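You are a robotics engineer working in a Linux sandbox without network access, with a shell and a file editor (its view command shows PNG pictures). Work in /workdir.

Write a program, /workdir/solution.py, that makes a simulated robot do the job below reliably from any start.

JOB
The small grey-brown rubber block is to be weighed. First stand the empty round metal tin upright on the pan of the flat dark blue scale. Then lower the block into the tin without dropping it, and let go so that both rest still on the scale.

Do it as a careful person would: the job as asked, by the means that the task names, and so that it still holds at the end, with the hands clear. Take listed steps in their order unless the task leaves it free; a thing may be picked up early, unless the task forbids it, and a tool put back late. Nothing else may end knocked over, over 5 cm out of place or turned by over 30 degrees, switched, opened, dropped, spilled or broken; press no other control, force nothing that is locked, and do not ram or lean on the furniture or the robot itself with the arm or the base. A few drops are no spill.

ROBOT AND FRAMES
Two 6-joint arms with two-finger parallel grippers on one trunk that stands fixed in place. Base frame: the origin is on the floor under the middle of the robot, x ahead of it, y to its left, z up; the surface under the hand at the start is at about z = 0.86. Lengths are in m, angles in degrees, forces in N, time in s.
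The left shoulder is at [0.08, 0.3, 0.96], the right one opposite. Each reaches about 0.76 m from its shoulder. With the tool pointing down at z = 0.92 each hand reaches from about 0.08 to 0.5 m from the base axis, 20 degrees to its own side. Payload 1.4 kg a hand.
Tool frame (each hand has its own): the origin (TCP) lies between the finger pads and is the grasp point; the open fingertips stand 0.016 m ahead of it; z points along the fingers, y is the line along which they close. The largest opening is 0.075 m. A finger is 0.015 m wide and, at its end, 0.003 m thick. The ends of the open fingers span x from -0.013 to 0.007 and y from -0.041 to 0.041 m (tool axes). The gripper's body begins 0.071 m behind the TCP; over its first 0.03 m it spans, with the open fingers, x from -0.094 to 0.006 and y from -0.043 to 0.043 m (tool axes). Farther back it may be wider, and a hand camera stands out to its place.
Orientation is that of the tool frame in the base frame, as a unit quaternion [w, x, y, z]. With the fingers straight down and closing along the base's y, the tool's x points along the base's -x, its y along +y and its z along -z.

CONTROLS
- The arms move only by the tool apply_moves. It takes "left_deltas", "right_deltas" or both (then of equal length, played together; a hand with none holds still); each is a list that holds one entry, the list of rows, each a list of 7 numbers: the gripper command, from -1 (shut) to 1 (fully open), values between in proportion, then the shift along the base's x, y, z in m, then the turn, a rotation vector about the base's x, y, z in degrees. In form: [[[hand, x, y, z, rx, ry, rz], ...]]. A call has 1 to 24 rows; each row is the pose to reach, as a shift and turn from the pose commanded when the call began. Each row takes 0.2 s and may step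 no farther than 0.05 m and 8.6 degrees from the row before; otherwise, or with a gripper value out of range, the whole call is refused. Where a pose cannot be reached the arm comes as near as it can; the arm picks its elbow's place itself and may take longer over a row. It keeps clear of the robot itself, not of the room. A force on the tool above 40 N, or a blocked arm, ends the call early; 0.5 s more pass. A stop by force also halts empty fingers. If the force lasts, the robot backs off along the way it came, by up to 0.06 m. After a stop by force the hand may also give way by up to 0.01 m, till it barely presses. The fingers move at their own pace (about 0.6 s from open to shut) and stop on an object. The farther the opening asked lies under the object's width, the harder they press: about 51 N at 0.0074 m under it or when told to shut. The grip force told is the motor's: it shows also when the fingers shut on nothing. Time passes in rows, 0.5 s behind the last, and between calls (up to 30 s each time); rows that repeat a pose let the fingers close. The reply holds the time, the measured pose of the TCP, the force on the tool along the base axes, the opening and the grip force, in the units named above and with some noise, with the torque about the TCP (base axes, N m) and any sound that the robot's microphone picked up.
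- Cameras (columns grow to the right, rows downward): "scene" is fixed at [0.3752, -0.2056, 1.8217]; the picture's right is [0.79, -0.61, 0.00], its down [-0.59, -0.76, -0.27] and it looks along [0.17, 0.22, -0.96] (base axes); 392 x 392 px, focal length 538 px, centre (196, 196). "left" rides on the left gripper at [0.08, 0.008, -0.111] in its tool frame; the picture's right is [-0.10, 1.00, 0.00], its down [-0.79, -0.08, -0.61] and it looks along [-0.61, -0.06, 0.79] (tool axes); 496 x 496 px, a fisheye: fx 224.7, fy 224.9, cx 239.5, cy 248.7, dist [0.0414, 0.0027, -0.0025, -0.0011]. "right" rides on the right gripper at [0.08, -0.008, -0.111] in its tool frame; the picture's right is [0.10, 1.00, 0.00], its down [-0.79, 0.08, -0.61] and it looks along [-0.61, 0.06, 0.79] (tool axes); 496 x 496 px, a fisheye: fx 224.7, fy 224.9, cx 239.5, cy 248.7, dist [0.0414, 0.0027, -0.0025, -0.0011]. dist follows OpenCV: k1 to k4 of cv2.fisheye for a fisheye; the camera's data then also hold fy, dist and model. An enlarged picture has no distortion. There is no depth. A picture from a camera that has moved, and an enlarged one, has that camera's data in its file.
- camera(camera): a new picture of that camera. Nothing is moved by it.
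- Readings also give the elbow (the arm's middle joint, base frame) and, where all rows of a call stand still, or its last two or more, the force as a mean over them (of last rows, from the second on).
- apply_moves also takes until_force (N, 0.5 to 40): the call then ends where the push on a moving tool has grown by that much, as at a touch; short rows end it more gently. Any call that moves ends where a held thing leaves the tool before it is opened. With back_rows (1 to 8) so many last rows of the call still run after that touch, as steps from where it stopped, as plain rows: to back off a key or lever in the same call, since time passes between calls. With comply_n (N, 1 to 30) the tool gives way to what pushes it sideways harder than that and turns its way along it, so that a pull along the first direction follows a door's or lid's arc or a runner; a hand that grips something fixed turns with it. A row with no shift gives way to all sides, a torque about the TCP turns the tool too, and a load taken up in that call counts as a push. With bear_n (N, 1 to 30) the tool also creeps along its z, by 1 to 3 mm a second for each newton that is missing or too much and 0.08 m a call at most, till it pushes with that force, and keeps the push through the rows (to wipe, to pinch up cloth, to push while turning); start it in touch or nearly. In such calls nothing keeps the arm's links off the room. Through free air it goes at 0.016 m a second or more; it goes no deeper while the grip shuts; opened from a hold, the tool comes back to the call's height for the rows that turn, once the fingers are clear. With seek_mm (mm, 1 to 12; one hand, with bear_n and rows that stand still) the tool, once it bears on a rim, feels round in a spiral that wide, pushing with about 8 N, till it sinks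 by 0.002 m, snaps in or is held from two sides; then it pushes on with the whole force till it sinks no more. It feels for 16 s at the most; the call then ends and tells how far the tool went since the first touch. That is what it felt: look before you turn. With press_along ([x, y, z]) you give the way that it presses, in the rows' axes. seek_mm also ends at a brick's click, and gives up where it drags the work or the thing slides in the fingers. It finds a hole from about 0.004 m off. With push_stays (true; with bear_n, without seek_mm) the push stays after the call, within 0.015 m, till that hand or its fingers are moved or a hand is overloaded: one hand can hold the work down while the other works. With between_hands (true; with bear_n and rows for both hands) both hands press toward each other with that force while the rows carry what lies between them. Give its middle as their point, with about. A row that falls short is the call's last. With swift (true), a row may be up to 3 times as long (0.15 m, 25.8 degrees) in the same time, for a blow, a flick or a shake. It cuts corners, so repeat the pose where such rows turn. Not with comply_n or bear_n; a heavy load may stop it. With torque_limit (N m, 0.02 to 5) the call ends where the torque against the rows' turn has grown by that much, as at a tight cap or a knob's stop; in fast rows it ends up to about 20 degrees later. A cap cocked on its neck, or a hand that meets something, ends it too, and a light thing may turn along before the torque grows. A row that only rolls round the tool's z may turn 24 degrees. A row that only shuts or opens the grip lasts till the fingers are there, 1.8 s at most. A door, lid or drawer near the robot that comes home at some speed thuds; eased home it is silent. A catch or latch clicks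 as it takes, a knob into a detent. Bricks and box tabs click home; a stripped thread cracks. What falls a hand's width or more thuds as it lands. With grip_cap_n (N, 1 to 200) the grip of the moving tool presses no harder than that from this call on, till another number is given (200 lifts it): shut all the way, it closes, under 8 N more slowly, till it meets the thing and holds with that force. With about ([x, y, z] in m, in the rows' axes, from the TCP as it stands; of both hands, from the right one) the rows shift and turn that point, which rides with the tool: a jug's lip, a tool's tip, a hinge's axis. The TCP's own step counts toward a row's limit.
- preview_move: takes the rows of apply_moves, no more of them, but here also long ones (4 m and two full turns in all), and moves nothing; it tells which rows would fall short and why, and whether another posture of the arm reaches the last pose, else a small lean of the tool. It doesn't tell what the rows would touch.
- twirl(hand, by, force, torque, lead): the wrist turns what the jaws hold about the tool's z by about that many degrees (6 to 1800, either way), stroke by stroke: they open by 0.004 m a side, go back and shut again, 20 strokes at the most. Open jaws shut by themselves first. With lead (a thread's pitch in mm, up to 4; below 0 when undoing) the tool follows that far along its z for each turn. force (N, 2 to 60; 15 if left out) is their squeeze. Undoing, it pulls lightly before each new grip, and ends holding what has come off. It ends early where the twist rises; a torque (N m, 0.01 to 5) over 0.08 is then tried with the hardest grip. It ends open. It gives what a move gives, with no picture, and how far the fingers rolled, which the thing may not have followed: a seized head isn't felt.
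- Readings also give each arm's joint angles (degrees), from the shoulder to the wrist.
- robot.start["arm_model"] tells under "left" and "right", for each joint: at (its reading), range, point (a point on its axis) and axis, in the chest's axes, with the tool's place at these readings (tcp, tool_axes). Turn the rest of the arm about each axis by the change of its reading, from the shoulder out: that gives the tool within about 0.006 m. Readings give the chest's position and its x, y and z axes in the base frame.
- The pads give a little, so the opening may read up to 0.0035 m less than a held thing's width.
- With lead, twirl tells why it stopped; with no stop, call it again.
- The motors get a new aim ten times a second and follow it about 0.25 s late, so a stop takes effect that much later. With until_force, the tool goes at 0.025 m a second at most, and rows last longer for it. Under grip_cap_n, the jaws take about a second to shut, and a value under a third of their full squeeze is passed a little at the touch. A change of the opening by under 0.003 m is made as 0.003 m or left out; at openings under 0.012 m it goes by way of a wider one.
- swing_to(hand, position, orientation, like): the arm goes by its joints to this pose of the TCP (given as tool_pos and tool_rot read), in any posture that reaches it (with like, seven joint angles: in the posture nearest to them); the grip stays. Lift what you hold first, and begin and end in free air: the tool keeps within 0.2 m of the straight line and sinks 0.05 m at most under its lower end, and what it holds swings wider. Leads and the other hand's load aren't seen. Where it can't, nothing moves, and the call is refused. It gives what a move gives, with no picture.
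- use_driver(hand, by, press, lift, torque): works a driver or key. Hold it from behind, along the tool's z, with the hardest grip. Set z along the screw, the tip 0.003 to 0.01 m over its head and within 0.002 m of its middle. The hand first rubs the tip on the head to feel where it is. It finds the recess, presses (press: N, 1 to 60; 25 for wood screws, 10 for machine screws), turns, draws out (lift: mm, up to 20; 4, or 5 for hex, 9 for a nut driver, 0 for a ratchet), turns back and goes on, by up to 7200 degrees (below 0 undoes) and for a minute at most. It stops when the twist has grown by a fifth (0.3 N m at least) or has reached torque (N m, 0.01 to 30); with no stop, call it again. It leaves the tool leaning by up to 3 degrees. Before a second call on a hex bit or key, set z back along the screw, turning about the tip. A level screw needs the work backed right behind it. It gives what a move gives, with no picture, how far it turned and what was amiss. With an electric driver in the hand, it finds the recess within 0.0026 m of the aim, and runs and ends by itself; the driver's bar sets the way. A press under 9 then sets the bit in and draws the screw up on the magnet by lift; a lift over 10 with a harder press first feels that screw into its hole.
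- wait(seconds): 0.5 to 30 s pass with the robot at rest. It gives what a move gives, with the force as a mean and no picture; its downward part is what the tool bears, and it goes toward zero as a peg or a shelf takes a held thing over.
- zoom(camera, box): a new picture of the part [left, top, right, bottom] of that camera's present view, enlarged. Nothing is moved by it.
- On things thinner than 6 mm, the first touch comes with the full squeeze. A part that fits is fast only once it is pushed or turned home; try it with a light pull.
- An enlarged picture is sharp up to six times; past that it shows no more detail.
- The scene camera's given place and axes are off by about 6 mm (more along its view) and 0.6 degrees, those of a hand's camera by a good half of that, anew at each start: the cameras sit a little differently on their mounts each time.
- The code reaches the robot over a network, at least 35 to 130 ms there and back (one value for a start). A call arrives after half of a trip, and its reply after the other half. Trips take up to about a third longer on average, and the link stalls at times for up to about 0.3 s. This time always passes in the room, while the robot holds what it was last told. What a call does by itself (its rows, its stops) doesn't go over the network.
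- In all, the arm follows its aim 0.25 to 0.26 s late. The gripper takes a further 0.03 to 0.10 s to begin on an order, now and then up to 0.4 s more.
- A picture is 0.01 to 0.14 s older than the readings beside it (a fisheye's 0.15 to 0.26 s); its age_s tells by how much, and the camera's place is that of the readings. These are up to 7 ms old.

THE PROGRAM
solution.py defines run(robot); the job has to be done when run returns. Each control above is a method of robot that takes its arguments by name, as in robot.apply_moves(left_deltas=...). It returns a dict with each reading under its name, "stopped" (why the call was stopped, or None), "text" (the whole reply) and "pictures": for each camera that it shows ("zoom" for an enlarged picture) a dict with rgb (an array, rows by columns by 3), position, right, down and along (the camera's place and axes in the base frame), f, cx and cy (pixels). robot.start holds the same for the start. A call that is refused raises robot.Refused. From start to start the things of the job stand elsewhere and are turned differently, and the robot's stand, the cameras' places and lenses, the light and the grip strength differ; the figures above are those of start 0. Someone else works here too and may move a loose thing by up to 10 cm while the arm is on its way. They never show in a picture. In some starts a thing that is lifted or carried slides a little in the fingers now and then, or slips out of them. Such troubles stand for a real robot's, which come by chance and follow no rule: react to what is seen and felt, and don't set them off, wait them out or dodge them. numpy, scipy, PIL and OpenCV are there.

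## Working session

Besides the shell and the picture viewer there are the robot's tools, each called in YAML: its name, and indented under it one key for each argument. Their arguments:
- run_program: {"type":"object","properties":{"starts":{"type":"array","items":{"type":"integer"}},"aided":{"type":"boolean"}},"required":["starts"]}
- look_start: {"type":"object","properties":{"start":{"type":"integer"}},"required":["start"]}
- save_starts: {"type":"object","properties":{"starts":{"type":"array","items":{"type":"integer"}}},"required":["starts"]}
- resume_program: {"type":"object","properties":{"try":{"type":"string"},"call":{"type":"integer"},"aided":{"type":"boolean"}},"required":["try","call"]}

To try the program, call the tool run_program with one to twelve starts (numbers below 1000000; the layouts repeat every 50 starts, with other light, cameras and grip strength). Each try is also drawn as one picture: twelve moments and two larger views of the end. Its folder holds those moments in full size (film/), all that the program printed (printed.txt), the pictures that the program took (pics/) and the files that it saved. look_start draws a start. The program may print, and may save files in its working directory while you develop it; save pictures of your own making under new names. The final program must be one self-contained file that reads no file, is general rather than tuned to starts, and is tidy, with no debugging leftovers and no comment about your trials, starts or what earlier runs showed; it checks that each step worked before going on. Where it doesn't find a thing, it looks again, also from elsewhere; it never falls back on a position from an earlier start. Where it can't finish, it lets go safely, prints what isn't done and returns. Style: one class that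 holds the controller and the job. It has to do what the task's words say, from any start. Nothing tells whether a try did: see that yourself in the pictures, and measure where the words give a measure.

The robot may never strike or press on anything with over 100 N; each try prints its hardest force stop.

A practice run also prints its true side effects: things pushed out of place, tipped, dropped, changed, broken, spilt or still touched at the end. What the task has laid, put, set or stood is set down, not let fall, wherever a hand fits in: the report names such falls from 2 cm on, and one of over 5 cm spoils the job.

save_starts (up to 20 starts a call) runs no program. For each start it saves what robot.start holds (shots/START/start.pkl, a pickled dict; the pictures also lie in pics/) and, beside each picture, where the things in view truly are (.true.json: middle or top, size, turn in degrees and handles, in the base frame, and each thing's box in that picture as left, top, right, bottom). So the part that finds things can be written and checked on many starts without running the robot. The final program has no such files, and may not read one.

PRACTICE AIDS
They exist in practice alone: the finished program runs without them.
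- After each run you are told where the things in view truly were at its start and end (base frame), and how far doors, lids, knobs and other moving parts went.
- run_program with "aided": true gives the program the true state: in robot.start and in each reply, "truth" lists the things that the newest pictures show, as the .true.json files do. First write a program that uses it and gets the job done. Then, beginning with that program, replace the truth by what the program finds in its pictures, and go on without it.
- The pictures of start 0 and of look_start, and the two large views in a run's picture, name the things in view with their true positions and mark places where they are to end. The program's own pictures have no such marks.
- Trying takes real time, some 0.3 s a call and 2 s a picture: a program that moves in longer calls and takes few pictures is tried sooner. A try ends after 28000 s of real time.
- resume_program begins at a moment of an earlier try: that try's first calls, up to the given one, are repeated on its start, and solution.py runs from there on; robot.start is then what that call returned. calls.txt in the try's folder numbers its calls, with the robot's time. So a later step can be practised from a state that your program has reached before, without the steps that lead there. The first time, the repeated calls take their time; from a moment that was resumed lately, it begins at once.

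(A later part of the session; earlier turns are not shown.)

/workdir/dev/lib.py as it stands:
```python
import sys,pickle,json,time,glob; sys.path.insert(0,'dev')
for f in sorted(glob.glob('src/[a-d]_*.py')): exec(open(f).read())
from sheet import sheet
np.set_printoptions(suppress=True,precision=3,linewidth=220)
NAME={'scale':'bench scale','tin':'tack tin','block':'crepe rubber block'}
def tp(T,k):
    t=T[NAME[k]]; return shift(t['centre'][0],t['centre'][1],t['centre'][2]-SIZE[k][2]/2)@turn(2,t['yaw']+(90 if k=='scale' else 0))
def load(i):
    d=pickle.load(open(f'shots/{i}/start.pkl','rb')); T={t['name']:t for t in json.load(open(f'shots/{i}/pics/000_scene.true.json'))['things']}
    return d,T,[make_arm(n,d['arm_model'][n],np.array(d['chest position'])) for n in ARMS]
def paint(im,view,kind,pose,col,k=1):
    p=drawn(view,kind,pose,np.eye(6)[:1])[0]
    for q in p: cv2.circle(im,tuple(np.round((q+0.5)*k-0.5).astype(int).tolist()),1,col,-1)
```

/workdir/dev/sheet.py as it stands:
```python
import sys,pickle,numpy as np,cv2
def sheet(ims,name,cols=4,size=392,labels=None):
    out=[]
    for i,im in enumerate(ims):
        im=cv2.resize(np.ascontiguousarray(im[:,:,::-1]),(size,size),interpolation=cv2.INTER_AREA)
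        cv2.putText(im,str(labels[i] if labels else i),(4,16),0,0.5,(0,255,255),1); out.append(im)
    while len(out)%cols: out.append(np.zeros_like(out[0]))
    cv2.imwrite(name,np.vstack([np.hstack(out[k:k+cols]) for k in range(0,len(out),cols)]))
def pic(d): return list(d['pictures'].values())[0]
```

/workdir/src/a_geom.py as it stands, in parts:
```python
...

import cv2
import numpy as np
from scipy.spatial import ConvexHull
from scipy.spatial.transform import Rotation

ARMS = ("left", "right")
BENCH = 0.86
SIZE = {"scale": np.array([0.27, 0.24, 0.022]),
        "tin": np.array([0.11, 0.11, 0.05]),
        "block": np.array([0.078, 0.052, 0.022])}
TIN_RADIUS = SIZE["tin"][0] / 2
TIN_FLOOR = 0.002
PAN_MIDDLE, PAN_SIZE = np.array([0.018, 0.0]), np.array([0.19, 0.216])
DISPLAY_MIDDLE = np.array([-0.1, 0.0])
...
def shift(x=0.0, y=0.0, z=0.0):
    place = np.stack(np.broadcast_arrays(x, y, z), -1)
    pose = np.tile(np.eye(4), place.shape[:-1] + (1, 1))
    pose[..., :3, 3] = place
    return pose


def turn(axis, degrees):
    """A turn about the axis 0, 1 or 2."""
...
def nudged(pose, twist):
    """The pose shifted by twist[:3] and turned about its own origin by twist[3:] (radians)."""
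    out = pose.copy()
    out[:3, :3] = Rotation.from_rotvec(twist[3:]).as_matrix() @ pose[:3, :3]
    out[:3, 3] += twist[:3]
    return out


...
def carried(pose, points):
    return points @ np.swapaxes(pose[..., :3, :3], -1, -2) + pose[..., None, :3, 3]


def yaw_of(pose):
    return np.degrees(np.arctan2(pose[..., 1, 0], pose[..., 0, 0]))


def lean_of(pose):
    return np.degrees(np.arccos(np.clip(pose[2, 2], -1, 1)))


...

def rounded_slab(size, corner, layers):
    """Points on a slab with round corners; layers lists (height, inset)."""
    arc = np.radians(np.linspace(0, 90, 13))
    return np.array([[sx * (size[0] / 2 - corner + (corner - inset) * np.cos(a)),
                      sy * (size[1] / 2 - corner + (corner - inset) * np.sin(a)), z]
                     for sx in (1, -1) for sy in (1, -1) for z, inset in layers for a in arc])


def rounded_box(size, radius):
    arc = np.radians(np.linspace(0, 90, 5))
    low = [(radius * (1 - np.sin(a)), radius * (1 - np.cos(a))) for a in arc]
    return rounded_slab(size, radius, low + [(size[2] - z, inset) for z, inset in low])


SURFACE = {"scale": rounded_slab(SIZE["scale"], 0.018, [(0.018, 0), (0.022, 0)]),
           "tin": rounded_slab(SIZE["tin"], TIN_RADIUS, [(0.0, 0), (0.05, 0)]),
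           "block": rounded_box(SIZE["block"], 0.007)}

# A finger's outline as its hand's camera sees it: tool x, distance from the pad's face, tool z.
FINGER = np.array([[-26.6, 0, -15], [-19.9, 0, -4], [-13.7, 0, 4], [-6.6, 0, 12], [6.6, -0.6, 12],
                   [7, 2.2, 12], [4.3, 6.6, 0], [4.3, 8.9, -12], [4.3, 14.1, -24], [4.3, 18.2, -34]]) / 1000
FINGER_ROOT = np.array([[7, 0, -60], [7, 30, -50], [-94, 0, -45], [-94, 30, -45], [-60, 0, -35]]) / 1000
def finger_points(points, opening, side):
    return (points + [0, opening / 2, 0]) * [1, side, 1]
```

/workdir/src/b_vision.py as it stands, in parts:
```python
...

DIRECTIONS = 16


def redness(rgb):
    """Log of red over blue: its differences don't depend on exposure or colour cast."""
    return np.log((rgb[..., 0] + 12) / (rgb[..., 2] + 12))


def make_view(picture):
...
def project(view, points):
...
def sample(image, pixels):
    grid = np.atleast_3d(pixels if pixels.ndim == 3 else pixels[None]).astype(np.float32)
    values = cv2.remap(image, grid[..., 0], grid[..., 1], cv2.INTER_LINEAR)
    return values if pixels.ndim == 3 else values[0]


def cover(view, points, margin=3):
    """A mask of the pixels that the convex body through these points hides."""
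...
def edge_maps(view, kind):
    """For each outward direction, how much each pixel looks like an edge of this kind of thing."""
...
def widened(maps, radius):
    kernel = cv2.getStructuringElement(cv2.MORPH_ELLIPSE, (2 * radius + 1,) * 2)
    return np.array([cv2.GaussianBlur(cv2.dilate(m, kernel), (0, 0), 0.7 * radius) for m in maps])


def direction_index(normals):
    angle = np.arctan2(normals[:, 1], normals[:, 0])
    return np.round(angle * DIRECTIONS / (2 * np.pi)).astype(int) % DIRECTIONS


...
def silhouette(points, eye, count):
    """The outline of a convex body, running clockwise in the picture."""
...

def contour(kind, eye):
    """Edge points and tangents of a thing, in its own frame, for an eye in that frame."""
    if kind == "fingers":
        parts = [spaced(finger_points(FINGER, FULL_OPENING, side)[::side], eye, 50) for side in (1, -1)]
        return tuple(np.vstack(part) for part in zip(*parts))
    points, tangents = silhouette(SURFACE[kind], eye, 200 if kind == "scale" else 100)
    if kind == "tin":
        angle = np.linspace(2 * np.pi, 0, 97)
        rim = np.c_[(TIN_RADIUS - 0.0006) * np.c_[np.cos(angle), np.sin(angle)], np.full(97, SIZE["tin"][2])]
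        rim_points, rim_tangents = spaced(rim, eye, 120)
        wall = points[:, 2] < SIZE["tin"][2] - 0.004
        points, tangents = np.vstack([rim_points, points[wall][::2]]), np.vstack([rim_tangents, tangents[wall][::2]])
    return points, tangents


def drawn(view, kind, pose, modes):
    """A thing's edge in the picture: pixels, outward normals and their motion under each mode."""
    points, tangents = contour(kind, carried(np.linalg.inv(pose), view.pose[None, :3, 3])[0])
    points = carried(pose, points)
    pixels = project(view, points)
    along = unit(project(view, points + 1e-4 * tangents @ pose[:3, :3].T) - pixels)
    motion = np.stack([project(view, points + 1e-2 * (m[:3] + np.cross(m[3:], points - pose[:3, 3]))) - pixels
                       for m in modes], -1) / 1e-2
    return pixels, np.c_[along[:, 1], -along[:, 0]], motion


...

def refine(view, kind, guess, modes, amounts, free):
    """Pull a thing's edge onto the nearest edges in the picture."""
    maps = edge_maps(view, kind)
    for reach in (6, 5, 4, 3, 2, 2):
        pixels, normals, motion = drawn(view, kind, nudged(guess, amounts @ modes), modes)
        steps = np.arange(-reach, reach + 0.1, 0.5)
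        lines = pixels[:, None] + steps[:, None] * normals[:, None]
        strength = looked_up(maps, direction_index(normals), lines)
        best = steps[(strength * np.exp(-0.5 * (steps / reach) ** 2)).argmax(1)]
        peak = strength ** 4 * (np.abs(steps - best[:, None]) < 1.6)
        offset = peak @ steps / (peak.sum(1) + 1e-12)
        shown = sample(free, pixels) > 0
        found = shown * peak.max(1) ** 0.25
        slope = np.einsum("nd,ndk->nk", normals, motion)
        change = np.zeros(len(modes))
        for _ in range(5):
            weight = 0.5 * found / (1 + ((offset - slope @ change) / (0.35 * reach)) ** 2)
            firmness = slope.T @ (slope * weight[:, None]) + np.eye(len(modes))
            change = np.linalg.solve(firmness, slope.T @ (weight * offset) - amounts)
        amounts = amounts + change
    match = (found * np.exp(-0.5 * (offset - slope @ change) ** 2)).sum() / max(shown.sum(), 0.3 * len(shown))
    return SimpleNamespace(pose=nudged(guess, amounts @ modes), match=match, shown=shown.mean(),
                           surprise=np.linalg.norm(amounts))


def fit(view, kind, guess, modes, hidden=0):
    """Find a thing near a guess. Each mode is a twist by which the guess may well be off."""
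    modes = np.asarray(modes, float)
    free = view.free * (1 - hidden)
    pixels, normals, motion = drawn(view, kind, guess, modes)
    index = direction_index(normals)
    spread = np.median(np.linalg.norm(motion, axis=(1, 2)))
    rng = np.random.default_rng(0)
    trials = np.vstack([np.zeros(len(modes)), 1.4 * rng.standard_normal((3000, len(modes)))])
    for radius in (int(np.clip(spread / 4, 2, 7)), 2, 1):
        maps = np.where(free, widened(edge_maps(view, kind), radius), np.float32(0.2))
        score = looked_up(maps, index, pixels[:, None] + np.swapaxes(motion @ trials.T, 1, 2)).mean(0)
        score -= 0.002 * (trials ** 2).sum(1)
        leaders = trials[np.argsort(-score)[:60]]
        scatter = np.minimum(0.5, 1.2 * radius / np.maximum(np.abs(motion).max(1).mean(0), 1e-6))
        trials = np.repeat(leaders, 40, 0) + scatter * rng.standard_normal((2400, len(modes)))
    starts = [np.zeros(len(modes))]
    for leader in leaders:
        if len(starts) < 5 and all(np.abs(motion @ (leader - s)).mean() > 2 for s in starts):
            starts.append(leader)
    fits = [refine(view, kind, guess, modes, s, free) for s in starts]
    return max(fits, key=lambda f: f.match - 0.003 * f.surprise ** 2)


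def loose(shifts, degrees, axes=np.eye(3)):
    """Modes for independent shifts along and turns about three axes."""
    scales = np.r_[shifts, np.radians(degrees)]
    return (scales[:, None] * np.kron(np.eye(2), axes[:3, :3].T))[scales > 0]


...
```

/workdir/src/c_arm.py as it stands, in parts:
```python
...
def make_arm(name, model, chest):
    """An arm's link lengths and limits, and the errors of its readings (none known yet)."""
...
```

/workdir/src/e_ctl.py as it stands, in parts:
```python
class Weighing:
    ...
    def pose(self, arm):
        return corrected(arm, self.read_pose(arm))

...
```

View /workdir/v.png

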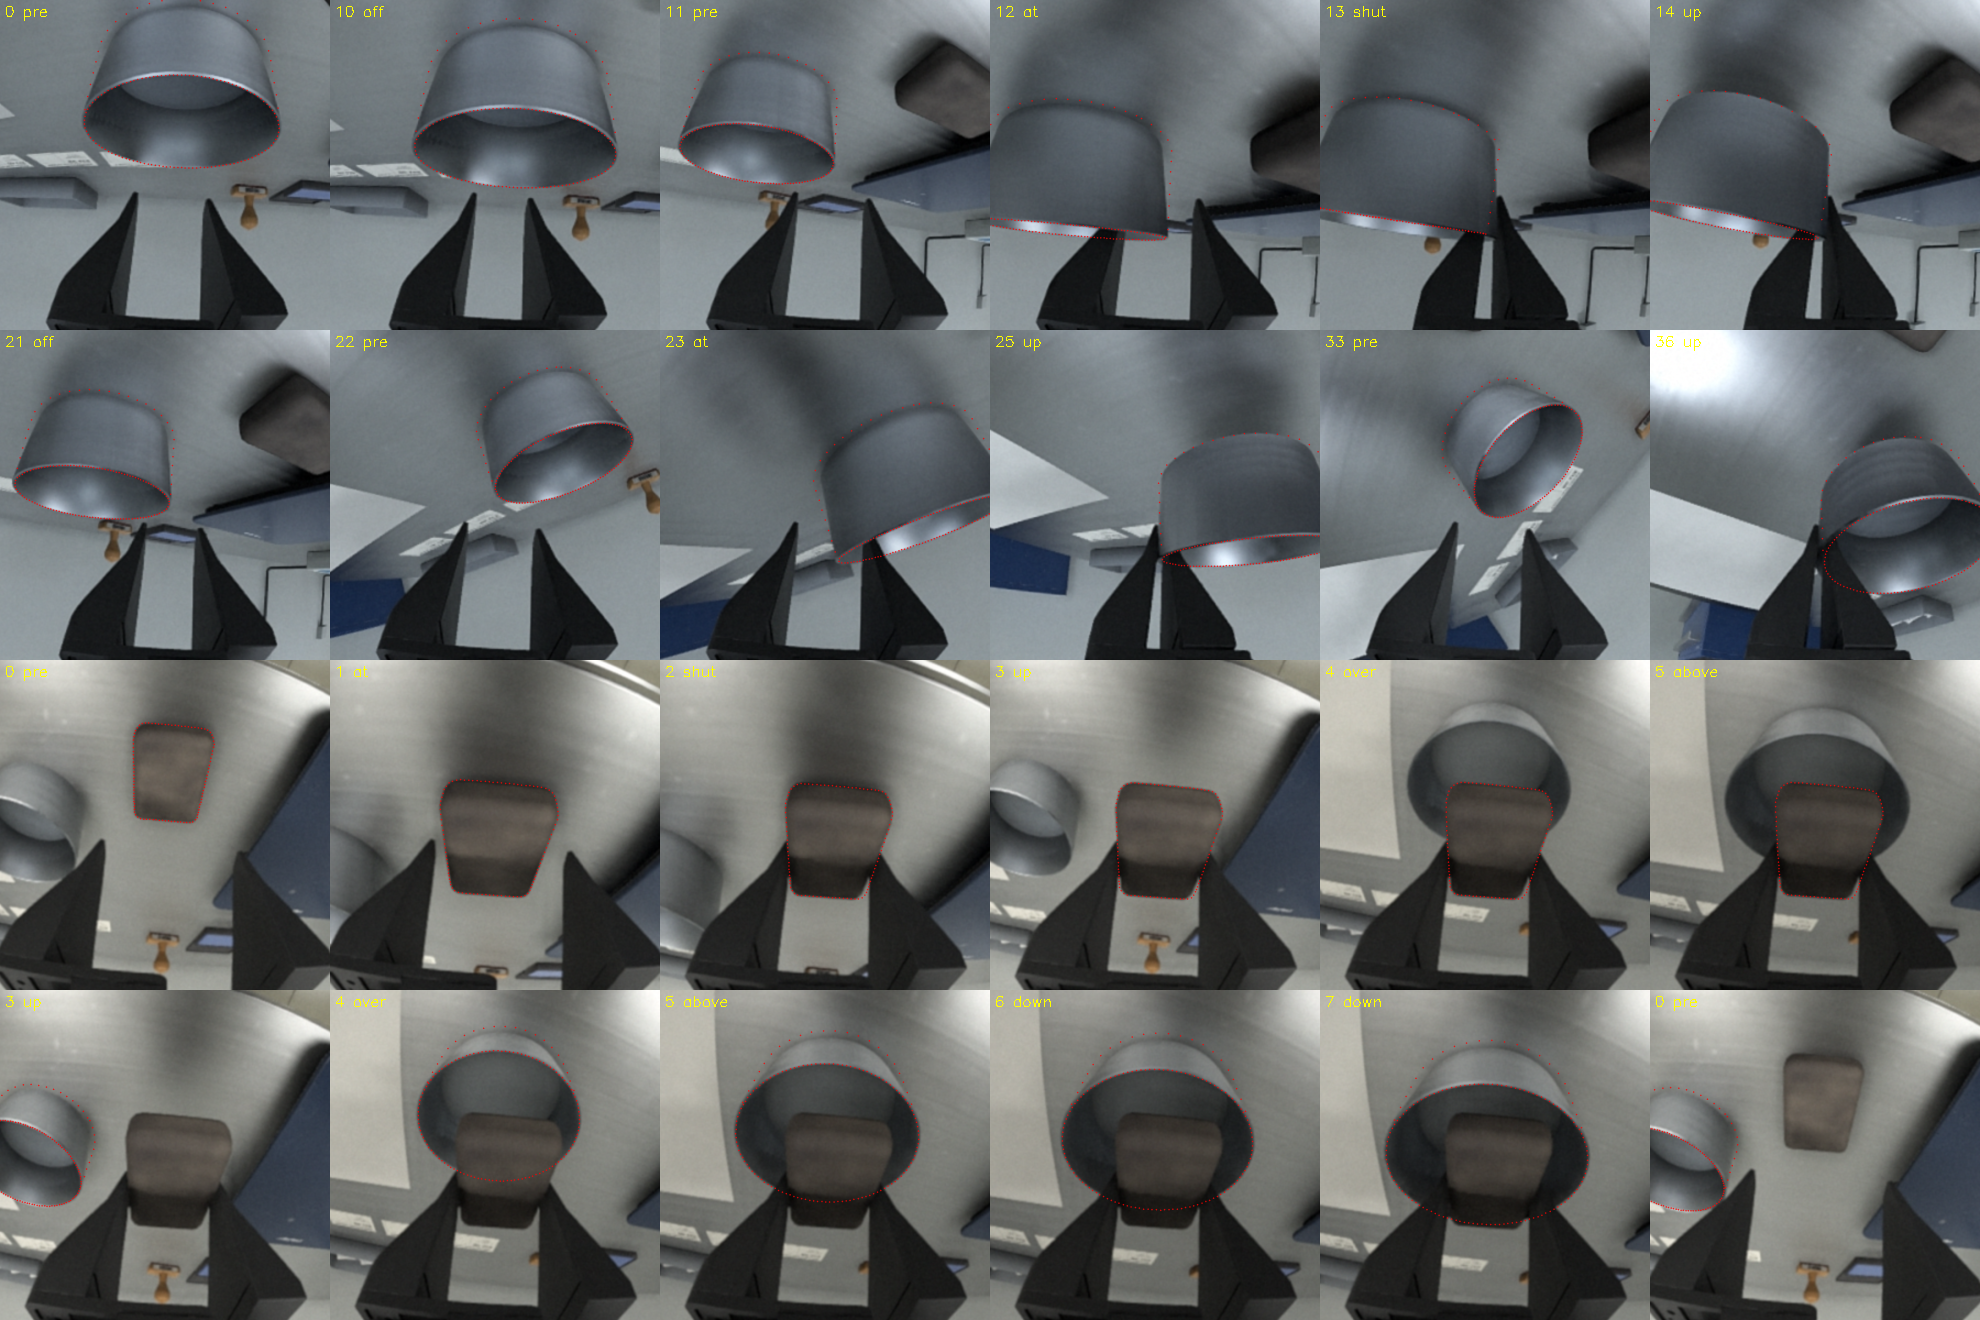

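```bash
cd /workdir && cat > dev/t_model.py <<'EOF'
exec(open('dev/lib.py').read())
def fingers(view,tool,opening):
    return np.max([cover(view, carried(tool, finger_points(part, opening, side))) for side in (1, -1) for part in (FINGER, np.vstack([FINGER[[0, -1]], FINGER_ROOT]))],0)
def get(run,i):
    e=pickle.load(open(f'runs/{run}/log.pkl','rb'))[i]; v=make_view(e['pic']); v.pose=e['pose']@shift(*e['mount'])@np.linalg.inv(e['read'])@v.pose
    return e,v
V=[get('005_start0',i) for i in(0,1,10,11,12,21,22,23,33)]+[get('006_start19',i) for i in(3,)]
for layers in([(0,0),(.05,0)],[(0,.002),(.05,0)],[(0,.003),(.05,0)],[(0,.004),(.05,0)],[(0,.005),(.05,0)],[(0,.006),(.002,.004),(.05,0)],[(0,.006),(.003,.003),(.05,0)],[(0,.005),(.003,.002),(.05,0)],[(0,.007),(.003,.004),(.05,0)]):
    SURFACE['tin']=rounded_slab(SIZE['tin'],TIN_RADIUS,layers); r=[]
    for e,v in V:
        T=tp(e['truth'],'tin'); f=fit(v,'tin',T,loose([0.01,0.01,0.004],[1,1,0]),fingers(v,e['pose'],e['width']))
        r.append(np.r_[f.match,(f.pose[:3,3]-T[:3,3])*1000,lean_of(f.pose)])
    print(layers,np.mean(r,0),np.std(r,0))
V=[get('006_start19',i) for i in(0,1,2,3,4,5)]
for rad in(0.005,0.007,0.009):
  for w in(0.052,0.050,0.049,0.048,0.047):
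    SURFACE['block']=rounded_box(np.array([0.078,w,0.022]),rad); s=''
    for e,v in (V if w==0.052 else V[2:]):
        T=tp(e['truth'],'block'); f=fit(v,'block',T,loose([0.005,0.005,0.005],[2,6,2]),fingers(v,e['pose'],e['width']))
        s+=' | %.2f %s %.1f'%(f.match,((f.pose[:3,3]-T[:3,3])*1000).round(1),lean_of(f.pose))
    print(rad,w,s)
EOF
python dev/t_model.py
```

```text
[(0, 0), (0.05, 0)] [0.652 0.114 1.977 1.033 0.745] [0.036 1.68  2.399 1.39  0.301]
[(0, 0.002), (0.05, 0)] [ 0.671 -0.184  1.892  1.194  0.675] [0.046 2.069 2.581 1.427 0.276]
[(0, 0.003), (0.05, 0)] [ 0.678 -0.293  1.858  1.18   0.694] [0.049 1.667 2.522 1.431 0.292]
[(0, 0.004), (0.05, 0)] [ 0.689 -0.74   1.813  1.237  0.725] [0.04  1.347 2.408 1.396 0.269]
[(0, 0.005), (0.05, 0)] [ 0.704 -1.63   1.765  1.47   0.722] [0.04  1.296 2.347 1.41  0.247]
[(0, 0.006), (0.002, 0.004), (0.05, 0)] [ 0.702 -1.049  1.866  1.354  0.725] [0.045 1.376 2.327 1.408 0.26 ]
[(0, 0.006), (0.003, 0.003), (0.05, 0)] [ 0.692 -0.417  1.944  1.239  0.72 ] [0.041 1.595 2.368 1.405 0.266]
[(0, 0.005), (0.003, 0.002), (0.05, 0)] [0.677 0.417 2.023 1.062 0.743] [0.041 2.016 2.422 1.38  0.285]
[(0, 0.007), (0.003, 0.004), (0.05, 0)] [ 0.705 -1.247  1.868  1.426  0.723] [0.042 1.441 2.361 1.412 0.246]
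0.005 0.052  | 0.56 [-0.2 -2.9 -1.9] 2.2 | 0.54 [-0.1 -2.1 -2.5] 0.5 | 0.49 [ 7.5 -0.5 -8.5] 4.7 | 0.55 [ 7.9 -0.5 -8.4] 3.4 | 0.58 [ 6.8 -2.5 -9.5] 4.2 | 0.60 [ 5.8 -1.7 -8.1] 4.6
0.005 0.05  | 0.51 [ 4.7 -1.2 -6.1] 2.4 | 0.57 [ 5.2 -1.2 -6. ] 1.3 | 0.59 [ 4. -3. -7.] 2.0 | 0.62 [ 3.1 -2.5 -5.8] 2.4
0.005 0.049  | 0.52 [ 3.3 -1.5 -4.9] 1.4 | 0.58 [ 3.8 -1.6 -4.7] 0.5 | 0.60 [ 2.7 -3.1 -5.9] 1.1 | 0.62 [ 1.7 -2.8 -4.6] 1.3
0.005 0.048  | 0.52 [ 1.9 -2.  -3.7] 0.3 | 0.59 [ 2.4 -2.1 -3.5] 1.2 | 0.61 [ 1.4 -3.4 -4.8] 0.4 | 0.63 [ 0.4 -3.2 -3.4] 0.3
0.005 0.047  | 0.53 [ 0.4 -2.3 -2.4] 0.7 | 0.60 [ 1.  -2.4 -2.2] 2.2 | 0.61 [-0.  -3.6 -3.5] 1.3 | 0.64 [-1.  -3.8 -2.1] 1.0
0.007 0.052  | 0.58 [-1.4 -3.1  0.3] 1.1 | 0.56 [-2.1 -2.4 -0.8] 0.1 | 0.50 [ 5.6 -0.9 -6.7] 5.1 | 0.57 [ 6.1 -0.9 -6.7] 4.0 | 0.60 [ 5.1 -2.3 -7.9] 5.0 | 0.63 [ 4.  -2.1 -6.5] 5.1
0.007 0.05  | 0.53 [ 2.7 -1.7 -4.4] 3.1 | 0.59 [ 3.3 -1.7 -4.2] 1.8 | 0.62 [ 2.2 -3.3 -5.4] 2.6 | 0.64 [ 1.2 -3.  -4.1] 2.9
0.007 0.049  | 0.53 [ 1.2 -2.1 -3.2] 2.0 | 0.60 [ 1.8 -2.1 -2.9] 0.9 | 0.62 [ 0.7 -3.6 -4.2] 1.6 | 0.65 [-0.2 -3.5 -2.9] 1.8
0.007 0.048  | 0.54 [-0.3 -2.5 -1.9] 0.9 | 0.61 [ 0.4 -2.5 -1.6] 1.1 | 0.63 [-0.8 -3.9 -2.8] 0.6 | 0.66 [-1.6 -4.  -1.6] 0.8
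0.007 0.047  | 0.55 [-1.8 -2.7 -0.6] 0.4 | 0.62 [-1.1 -2.8 -0.3] 1.9 | 0.63 [-2.3 -4.3 -1.5] 1.0 | 0.66 [-3.1 -4.3 -0.3] 0.7
0.009 0.052  | 0.58 [-2.7 -3.2  2.6] 0.4 | 0.56 [-4.2 -2.6  1. ] 0.7 | 0.51 [ 3.5 -1.4 -5. ] 6.0 | 0.58 [ 4.2 -1.5 -4.8] 4.6 | 0.61 [ 3.1 -2.7 -6.1] 5.6 | 0.63 [ 2.  -2.8 -4.5] 5.6
0.009 0.05  | 0.52 [ 0.6 -2.2 -2.6] 3.8 | 0.60 [ 1.2 -2.1 -2.3] 2.4 | 0.62 [ 0.2 -3.6 -3.6] 3.3 | 0.65 [-0.9 -3.6 -2.1] 3.3
0.009 0.049  | 0.53 [-0.9 -2.5 -1.4] 2.8 | 0.61 [-0.2 -2.5 -1. ] 1.4 | 0.63 [-1.3 -4.  -2.3] 2.2 | 0.65 [-2.4 -4.1 -0.8] 2.1
0.009 0.048  | 0.54 [-2.5 -2.8 -0.1] 1.7 | 0.61 [-1.7 -2.8  0.3] 0.8 | 0.63 [-2.8 -4.4 -1. ] 1.2 | 0.65 [-3.9 -4.5  0.4] 1.1
0.009 0.047  | 0.54 [-4.  -3.1  1.2] 0.6 | 0.61 [-3.2 -3.1  1.7] 1.3 | 0.63 [-4.3 -4.7  0.4] 0.6 | 0.65 [-5.3 -4.9  1.7] 0.2
```

```bash
cd /workdir && mkdir -p old && cp -r src old/src1 && python - <<'EOF'
import re
a=open('src/a_geom.py').read()
a=a.replace('''import cv2
import numpy as np
from scipy.spatial import ConvexHull''','''import cv2
import numpy as np
from scipy.ndimage import maximum_filter1d, uniform_filter1d
from scipy.optimize import linprog
from scipy.spatial import ConvexHull''')
i=a.index('SIZE = {'); j=a.index('PAN_MIDDLE, PAN_SIZE')
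a=a[:i]+'TIN_FLOOR = 0.004\n'+a[j:]
i=a.index('def rounded_slab'); j=a.index("# A finger's outline")
a=a[:i]+'''def lifted(pose, height):
    return shift(z=height) @ pose


# ---------------------------------------------------------------- shapes

def slab(name, size, corner, layers):
    """A shape with round corners; layers lists (height, inset) along its side."""
    arc = np.radians(np.linspace(0, 90, 13))
    surface = [[sx * (size[0] / 2 - corner + (corner - inset) * np.cos(a)),
                sy * (size[1] / 2 - corner + (corner - inset) * np.sin(a)), z]
               for sx in (1, -1) for sy in (1, -1) for z, inset in layers for a in arc]
    return SimpleNamespace(name=name, size=np.array(size), corner=corner, surface=np.array(surface))


def rubber(width, height, radius=0.007):
    low = [(radius * (1 - np.sin(a)), radius * (1 - np.cos(a))) for a in np.radians(np.linspace(0, 90, 5))]
    return slab("block", [0.078, width, height], radius, low + [(height - z, inset) for z, inset in low])


SCALE = slab("scale", [0.27, 0.24, 0.022], 0.018, [(0.018, 0.001), (0.022, 0.001)])
TIN = slab("tin", [0.11, 0.11, 0.05], 0.055, [(0.0, 0.005), (0.05, 0.0)])
TIN_TAPER = 5.5
BLOCK, BLOCK_ON_EDGE = rubber(0.052, 0.022), rubber(0.022, 0.052)
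FINGERS = SimpleNamespace(name="fingers")

'''+a[j:]
a=a.rstrip('\n')+'''


def hand_balls(opening):
    """Balls (tool x, y, z and radius) that stand for a hand; the first four are the fingers' ends."""
    finger = np.array([[0, 2, 12, 3], [-4, 3, 0, 5], [-10, 5, -15, 9], [-20, 10, -35, 16], [-70, 10, -52, 20]]) / 1000
    body = np.array([[0, 35, -80, 28], [0, -35, -80, 28], [-70, 35, -85, 28], [-70, -35, -85, 28],
                     [90, 0, -118, 22], [45, 0, -130, 15], [-44, 0, -166, 45]]) / 1000
    fingers = [(ball + [0, opening / 2, 0, 0]) * [1, side, 1, 1] for ball in finger for side in (1, -1)]
    return np.vstack([fingers, body])


def gap(thing, points, level=False):
    """How far points lie outside a thing or, with level, outside its outline as seen from above."""
    shape, local = thing.shape, (points - thing.pose[:3, 3]) @ thing.pose[:3, :3]
    beyond = np.abs(local[..., :2]) - shape.size[:2] / 2 + shape.corner
    aside = np.linalg.norm(np.maximum(beyond, 0), axis=-1) + np.minimum(beyond.max(-1), 0) - shape.corner
    if level:
        return aside
    above = local[..., 2] - shape.size[2]
    return np.hypot(np.maximum(aside, 0), np.maximum(above, 0)) + np.minimum(np.maximum(aside, above), 0)


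def middle_of(thing):
    return carried(thing.pose, np.array([[0, 0, thing.shape.size[2] / 2]]))[0]


def resting(shape, pose, things):
    """The pose that a level thing takes there: on the bench, on the scale, across its edge or in the tin."""
    tin, scale = things.get("tin"), things.get("scale")
    pose = lifted(pose, BENCH - pose[2, 3])
    if shape is SCALE or scale is None:
        return pose
    if shape.name == "block" and tin and gap(tin, pose[:3, 3], level=True) < -0.02:
        return lifted(pose, tin.pose[2, 3] + TIN_FLOOR - BENCH)
    if gap(scale, pose[:3, 3], level=True) < 0:
        return lifted(pose, SCALE.size[2])
    foot = shape.surface[shape.surface[:, 2] == 0]
    ground = SCALE.size[2] * (gap(scale, carried(pose, foot), level=True) < -0.003)
    if not ground.any():
        return pose
    x, y, z = linprog([0, 0, 1], -np.c_[foot[:, :2], np.ones(len(foot))], -ground, bounds=(-1, 1)).x
    return pose @ nudged(shift(z=z), np.r_[0, 0, 0, np.arctan(y), -np.arctan(x), 0])
'''
open('src/a_geom.py','w').write(a)

b=open('src/b_vision.py').read()
b=b.replace('''def contour(kind, eye):
    """Edge points and tangents of a thing, in its own frame, for an eye in that frame."""
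    if kind == "fingers":''','''def contour(shape, eye):
    """Edge points and tangents of a shape, in its own frame, for an eye in that frame."""
    if shape is FINGERS:''')
b=b.replace('''silhouette(SURFACE[kind], eye, 200 if kind == "scale" else 100)
    if kind == "tin":''','''silhouette(shape.surface, eye, 200 if shape is SCALE else 100)
    if shape is TIN:''')
b=b.replace('(TIN_RADIUS - 0.0006)','(TIN.corner - 0.0006)').replace('SIZE["tin"][2]','TIN.size[2]')
b=b.replace('def drawn(view, kind, pose, modes)','def drawn(view, shape, pose, modes)').replace('contour(kind, carried','contour(shape, carried')
b=b.replace('def refine(view, kind,','def refine(view, shape,').replace('maps = edge_maps(view, kind)','maps = edge_maps(view, shape.name)').replace('drawn(view, kind,','drawn(view, shape,')
b=b.replace('''SimpleNamespace(pose=nudged(guess, amounts @ modes), match=match, shown=shown.mean(),
                           surprise=np.linalg.norm(amounts))''','''SimpleNamespace(shape=shape, pose=nudged(guess, amounts @ modes), match=match, shown=shown.mean(),
                           surprise=np.linalg.norm(amounts))''')
b=b.replace('def fit(view, kind,','def fit(view, shape,').replace('widened(edge_maps(view, kind), radius)','widened(edge_maps(view, shape.name), radius)').replace('refine(view, kind, guess','refine(view, shape, guess')
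i=b.index('def loose(')
b=b[:i]+'''def loose(shifts, degrees, axes=np.eye(3), lever=np.zeros(3)):
    """Modes for shifts along and turns about three axes; the lever leads from their pivot to the thing."""
    scales = np.r_[shifts, np.radians(degrees)]
    modes = (scales[:, None] * np.kron(np.eye(2), axes[:3, :3].T))[scales > 0]
    modes[:, :3] += np.cross(modes[:, 3:], lever)
    return modes


def plan_view(view, height, pitch):
    """The work area at one height, redrawn as seen from straight above."""
    x, y = np.meshgrid(np.arange(0.2, 0.95, pitch), np.arange(-0.55, 0.55, pitch))
    pixels = project(view, np.dstack([x, y, np.full(x.shape, height)]))
    free = cv2.erode(sample(view.free, pixels), np.ones((5, 5), np.uint8))
    return SimpleNamespace(x=x, y=y, free=free, rgb=sample(view.rgb, pixels), edges={})


def patch(view, pose, half_size, height):
    """The colours on a level rectangle of a thing."""
    x, y = np.meshgrid(*(np.linspace(-h, h, 15) for h in half_size))
    return sample(view.rgb, project(view, carried(pose, np.c_[x.ravel(), y.ravel(), np.full(x.size, height)])))


def tint(view, thing):
    """How much redder a thing is than most of the work area."""
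    plan = plan_view(view, BENCH, 0.01)
    usual = redness(plan.rgb)[(plan.free > 0) & (plan.x > 0.45)]
    own = redness(patch(view, thing.pose, 0.3 * thing.shape.size[:2], thing.shape.size[2]))
    return np.median(own) - np.percentile(usual, 60)


def candidates(view, shape, count):
    """The likeliest poses of a thing on the bench, by the outline of its top."""
    pitch = 0.004 if shape is SCALE else 0.002
    plan = plan_view(view, BENCH + shape.size[2], pitch)
    maps = widened(edge_maps(plan, shape.name) * plan.free, 1)
    pad = int(shape.size[0] / pitch)
    maps = np.pad(maps, ((0, 0), (pad, pad), (pad, pad)))
    points, tangents = silhouette(shape.surface, np.array([0, 0, 10.0]), 48)
    yaws = {"scale": np.arange(-90, 90, 3), "tin": [0], "block": np.arange(-90, 90, 7.5)}[shape.name]
    height, width = plan.x.shape
    scores = np.zeros((len(yaws), height, width), np.float32)
    for score, yaw in zip(scores, yaws):
        offsets = np.round(carried(turn(2, yaw), points) / pitch).astype(int) + pad
        normals = carried(turn(2, yaw + 90), tangents)
        for (i, j, _), k in zip(offsets, direction_index(normals)):
            score += maps[k, j:j + height, i:i + width]
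    best, poses = scores.max(0), []
    for _ in range(count):
        at = np.unravel_index(best.argmax(), best.shape)
        poses.append(shift(plan.x[at], plan.y[at], BENCH) @ turn(2, yaws[scores[:, at[0], at[1]].argmax()]))
        best[np.hypot(plan.x - plan.x[at], plan.y - plan.y[at]) < 0.02] = 0
    return poses


def search(view, name, things):
    """The best sighting of the scale, the tin or the block anywhere in a view, or None."""
    eye, sightings = view.pose[:3, 3], []
    for shape in LIES[name]:
        for pose in candidates(view, shape, 1 if shape is SCALE else 3):
            top = pose[:3, 3] + [0, 0, shape.size[2]]
            rise = resting(shape, pose, things)[2, 3] - BENCH
            guess = resting(shape, shift(*(eye - top) * rise / (eye[2] - top[2])) @ pose, things)
            lean = 4 if lean_of(guess) > 1 else 0
            sightings.append(fit(view, shape, guess, loose([0.004, 0.004, 0.003], [lean, lean, 3 * (shape is not TIN)])))
    low, high = TINTS[name]
    sightings = [seen for seen in sightings if seen.match > LEAST_MATCH[name] and low < tint(view, seen) < high]
    return max(sightings, key=lambda seen: seen.match, default=None)


def bare_bench(view, things):
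    """A grid of places with the room of plain, empty bench round each."""
    plan = plan_view(view, BENCH, 0.004)
    smooth = np.log(cv2.GaussianBlur(plan.rgb, (0, 0), 1) + 12)
    steps = cv2.morphologyEx(smooth, cv2.MORPH_GRADIENT, np.ones((3, 3), np.uint8)).max(2)
    bare = (steps < 0.12) & (plan.free > 0)
    bare &= plan.x > min(carried(thing.pose, thing.shape.surface)[:, 0].min() for thing in things.values())
    return SimpleNamespace(x=plan.x, y=plan.y, bare=bare)
'''
b=b.replace('DIRECTIONS = 16\n','''DIRECTIONS = 16
LIES = {"scale": [SCALE], "tin": [TIN], "block": [BLOCK, BLOCK_ON_EDGE]}
LEAST_MATCH = {"scale": 0.3, "tin": 0.5, "block": 0.38}
TINTS = {"scale": (-1.0, -0.15), "tin": (-0.25, 0.04), "block": (0.02, 0.35)}
''')
open('src/b_vision.py','w').write(b)
EOF
cat > dev/lib.py <<'EOF'
import sys,pickle,json,time,glob; sys.path.insert(0,'dev')
for f in sorted(glob.glob('src/[a-d]_*.py')): exec(open(f).read())
from sheet import sheet
np.set_printoptions(suppress=True,precision=3,linewidth=220)
NAME={'scale':'bench scale','tin':'tack tin','block':'crepe rubber block'}
SH={'scale':SCALE,'tin':TIN,'block':BLOCK}
def tp(T,k):
    t=T[NAME[k]]; return shift(t['centre'][0],t['centre'][1],t['centre'][2]-SH[k].size[2]/2)@turn(2,0 if k=='tin' else t['yaw']+(90 if k=='scale' else 0))
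def tthings(T): return {k:SimpleNamespace(shape=SH[k],pose=tp(T,k)) for k in NAME}
def load(i):
    d=pickle.load(open(f'shots/{i}/start.pkl','rb')); T={t['name']:t for t in json.load(open(f'shots/{i}/pics/000_scene.true.json'))['things']}
    return d,T,[make_arm(n,d['arm_model'][n],np.array(d['chest position'])) for n in ARMS]
def paint(im,view,thing,col,k=1):
    p=drawn(view,thing.shape,thing.pose,np.eye(6)[:1])[0]
    for q in p: cv2.circle(im,tuple(np.round((q+0.5)*k-0.5).astype(int).tolist()),1,col,-1)
EOF
cat > dev/t_scene.py <<'EOF'
exec(open('dev/lib.py').read())
from multiprocessing import Pool
def one(i):
    d,T,arms=load(i); v=make_view(d['pictures']['scene']); s=f'{i:2d}'; t0=time.time(); things={}
    for k in NAME:
        f=search(v,k,things)
        if f is None: s+=f' | {k} NONE'; continue
        things[k]=f; e=(f.pose[:3,3]-tp(T,k)[:3,3])*1000
        s+=f" | {k} {e.round(0)} {(yaw_of(f.pose)-yaw_of(tp(T,k))+90)%180-90:.1f} m{f.match:.2f} t{tint(v,f):.2f} h{f.shape.size[2]}"
    b=bare_bench(v,things); pl=plan_view(v,BENCH,0.004); im=pl.rgb.copy(); im[~b.bare]*=[1,0.5,0.5]
    return s+' %.1f'%(time.time()-t0), np.ascontiguousarray(im.transpose(1,0,2)[::-1,::-1]).astype(np.uint8)
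R=Pool(6).map(one,range(35))
for s,_ in R: print(s)
cv2.imwrite('v.png',np.vstack([np.hstack([r[1][:,:,::-1] for r in R[k:k+7]]) for k in range(0,35,7)]))
EOF
nproc; OMP_NUM_THREADS=1 python dev/t_scene.py
```

```text
2
 0 | scale [-2. -1. -9.] -0.0 m0.58 t-0.43 h0.022 | tin [-4.  0. -2.] 0.0 m0.75 t-0.08 h0.05 | block [-3.  0. -0.] 1.3 m0.55 t0.11 h0.022 5.5
 1 | scale [12. -5.  3.] 0.3 m0.61 t-0.38 h0.022 | tin [16. -7.  2.] 0.0 m0.72 t-0.09 h0.05 | block [14. -6.  1.] 0.3 m0.60 t0.11 h0.022 3.7
 2 | scale [-0. -9. -5.] 0.5 m0.57 t-0.41 h0.022 | tin [-0. -7.  0.] 0.0 m0.69 t-0.08 h0.05 | block [ 1. -8. -1.] 2.2 m0.55 t0.11 h0.022 5.5
 3 | scale [-7.  5. -4.] 0.8 m0.61 t-0.45 h0.022 | tin [-4.  7.  2.] 0.0 m0.79 t-0.08 h0.05 | block [-2.  4. -1.] 2.0 m0.70 t0.11 h0.022 5.6
 4 | scale [ 2. -2. -5.] -0.5 m0.60 t-0.36 h0.022 | tin [-2. -1. -1.] 0.0 m0.72 t-0.09 h0.05 | block [-1.  1.  0.] -0.5 m0.47 t0.11 h0.022 5.7
 5 | scale [-4. 10. -2.] 0.3 m0.59 t-0.44 h0.022 | tin [-2.  9.  1.] 0.0 m0.72 t-0.07 h0.05 | block NONE 3.8
 6 | scale [-2. -1. -5.] 0.2 m0.46 t-0.38 h0.022 | tin [-3.  1. -0.] 0.0 m0.72 t-0.08 h0.05 | block [-1.  1. -1.] -0.7 m0.56 t0.11 h0.022 5.4
 7 | scale [-7.  2. -4.] -0.3 m0.53 t-0.36 h0.022 | tin [-11.   2.  -0.] 0.0 m0.70 t-0.09 h0.05 | block [-10.   3.  -0.] -1.4 m0.58 t0.11 h0.022 6.3
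 8 | scale [ 8. -2. -1.] 0.4 m0.46 t-0.38 h0.022 | tin [ 9. -0.  0.] 0.0 m0.74 t-0.08 h0.05 | block [ 9. -2.  1.] 0.4 m0.54 t0.11 h0.022 5.6
 9 | scale [ 5. -0.  1.] 0.2 m0.62 t-0.45 h0.022 | tin [ 6. -2.  3.] 0.0 m0.67 t-0.07 h0.05 | block [ 5. -2. -0.] -0.1 m0.59 t0.11 h0.022 5.2
10 | scale [-10.   7.  -6.] 0.3 m0.55 t-0.43 h0.022 | tin [-11.   8.  -1.] 0.0 m0.71 t-0.08 h0.05 | block [-9.  8. -0.] 0.3 m0.57 t0.11 h0.022 5.1
11 | scale [7. 2. 1.] -0.1 m0.42 t-0.34 h0.022 | tin [ 8. -0.  0.] 0.0 m0.74 t-0.09 h0.05 | block [ 5.  1. -0.] -0.6 m0.61 t0.11 h0.022 6.4
12 | scale [-6.  2. -5.] 0.2 m0.37 t-0.33 h0.022 | tin [-6.  5. -1.] 0.0 m0.68 t-0.08 h0.05 | block [-3.  3. -1.] 0.2 m0.53 t0.11 h0.022 5.4
13 | scale [13. -4. -1.] -0.6 m0.53 t-0.44 h0.022 | tin [11. -5.  2.] 0.0 m0.74 t-0.08 h0.05 | block [11. -2. -0.] -0.6 m0.65 t0.11 h0.022 6.3
14 | scale [-14.   6.  -1.] 0.8 m0.60 t-0.44 h0.022 | tin [-13.   7.   2.] 0.0 m0.75 t-0.08 h0.05 | block [-11.   4.  -0.] -0.7 m0.58 t0.11 h0.022 2.2
15 | scale [-6.  3. -3.] -0.2 m0.62 t-0.44 h0.022 | tin [-7.  3.  0.] 0.0 m0.73 t-0.06 h0.05 | block [-6.  4. -1.] 0.4 m0.60 t0.12 h0.022 6.4
16 | scale [ -5. -10.  -0.] -0.3 m0.62 t-0.43 h0.022 | tin [ -7. -10.   2.] 0.0 m0.73 t-0.08 h0.05 | block [ -6. -10.  -0.] 0.1 m0.65 t0.12 h0.022 6.9
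17 | scale [ 9. -1. -1.] 0.1 m0.51 t-0.45 h0.022 | tin [9. 0. 0.] 0.0 m0.63 t-0.08 h0.05 | block [ 8. -1.  1.] -1.0 m0.58 t0.11 h0.022 4.7
18 | scale [ 1. 11. -6.] 0.9 m0.60 t-0.42 h0.022 | tin [ 5. 15. -2.] 0.0 m0.71 t-0.08 h0.05 | block [ 5. 13. -1.] 3.1 m0.60 t0.12 h0.022 6.7
19 | scale [ 8. 10.  1.] 0.2 m0.62 t-0.39 h0.022 | tin [ 9. 10.  1.] 0.0 m0.70 t-0.07 h0.05 | block [ 9. 10.  0.] 0.5 m0.65 t0.12 h0.022 4.6
20 | scale [-3. -7.  1.] 0.4 m0.64 t-0.45 h0.022 | tin [-2. -8.  4.] 0.0 m0.78 t-0.07 h0.05 | block NONE 6.4
21 | scale [ -2. -14.  -2.] 0.1 m0.51 t-0.40 h0.022 | tin [ -1. -14.   1.] 0.0 m0.81 t-0.07 h0.05 | block [ -2. -15.  -0.] 0.1 m0.46 t0.11 h0.022 6.1
22 | scale [ 9.  0. -5.] -0.3 m0.64 t-0.46 h0.022 | tin [6. 0. 1.] 0.0 m0.79 t-0.07 h0.05 | block [ 7.  2. -1.] -0.8 m0.56 t0.11 h0.022 6.3
23 | scale [ 2. -6. -8.] 0.3 m0.58 t-0.41 h0.022 | tin [-0. -1. -1.] 0.0 m0.74 t-0.09 h0.05 | block [ 2. -2.  0.] 0.5 m0.55 t0.11 h0.022 7.2
24 | scale [-3.  3. -4.] -0.0 m0.57 t-0.46 h0.022 | tin [-4.  5.  0.] 0.0 m0.75 t-0.08 h0.05 | block [-2.  4. -1.] 0.3 m0.50 t0.09 h0.022 6.8
25 | scale [4. 5. 1.] 0.0 m0.61 t-0.45 h0.022 | tin [4. 4. 2.] 0.0 m0.71 t-0.07 h0.05 | block [ 4.  4. -1.] 1.0 m0.53 t0.10 h0.022 6.7
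26 | scale [ 8. -2. -5.] 0.2 m0.54 t-0.43 h0.022 | tin [ 8. -2.  1.] 0.0 m0.74 t-0.07 h0.05 | block NONE 7.6
27 | scale [-4.  9. -5.] 0.4 m0.60 t-0.43 h0.022 | tin [-3.  8. -1.] 0.0 m0.63 t-0.07 h0.05 | block [-1.  7. -0.] 0.9 m0.60 t0.11 h0.022 4.6
28 | scale [ 8. -6. -1.] -0.6 m0.64 t-0.42 h0.022 | tin [ 5. -6.  1.] 0.0 m0.77 t-0.09 h0.05 | block [ 5. -4. -1.] -1.0 m0.50 t0.10 h0.022 5.9
29 | scale [-2.  2.  0.] 0.2 m0.59 t-0.42 h0.022 | tin [-1.  1.  1.] 0.0 m0.74 t-0.07 h0.05 | block [-1.  1.  0.] -0.0 m0.59 t0.11 h0.022 4.8
30 | scale [ -1. -12.   0.] 0.2 m0.62 t-0.44 h0.022 | tin [  1. -12.   2.] 0.0 m0.74 t-0.08 h0.05 | block [  0. -13.   0.] 0.2 m0.62 t0.11 h0.022 5.3
31 | scale [-15. -12.  -9.] -0.1 m0.55 t-0.42 h0.022 | tin [-17. -10.  -1.] 0.0 m0.72 t-0.08 h0.05 | block [-14. -11.  -1.] 0.9 m0.55 t0.11 h0.022 5.1
32 | scale [-5.  8.  0.] 0.1 m0.65 t-0.44 h0.022 | tin [-4.  7.  1.] 0.0 m0.77 t-0.08 h0.05 | block [-4.  7. -0.] 0.4 m0.64 t0.11 h0.022 5.8
33 | scale [-0.  7. -2.] 0.5 m0.63 t-0.45 h0.022 | tin [1. 7. 0.] 0.0 m0.71 t-0.06 h0.05 | block [ 2.  5. -1.] 1.1 m0.55 t0.11 h0.022 3.1
34 | scale [ 6. -5.  0.] -0.0 m0.55 t-0.44 h0.022 | tin [ 5. -6.  2.] 0.0 m0.73 t-0.07 h0.05 | block [ 6. -6.  0.] -0.0 m0.57 t0.11 h0.022 4.9
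```

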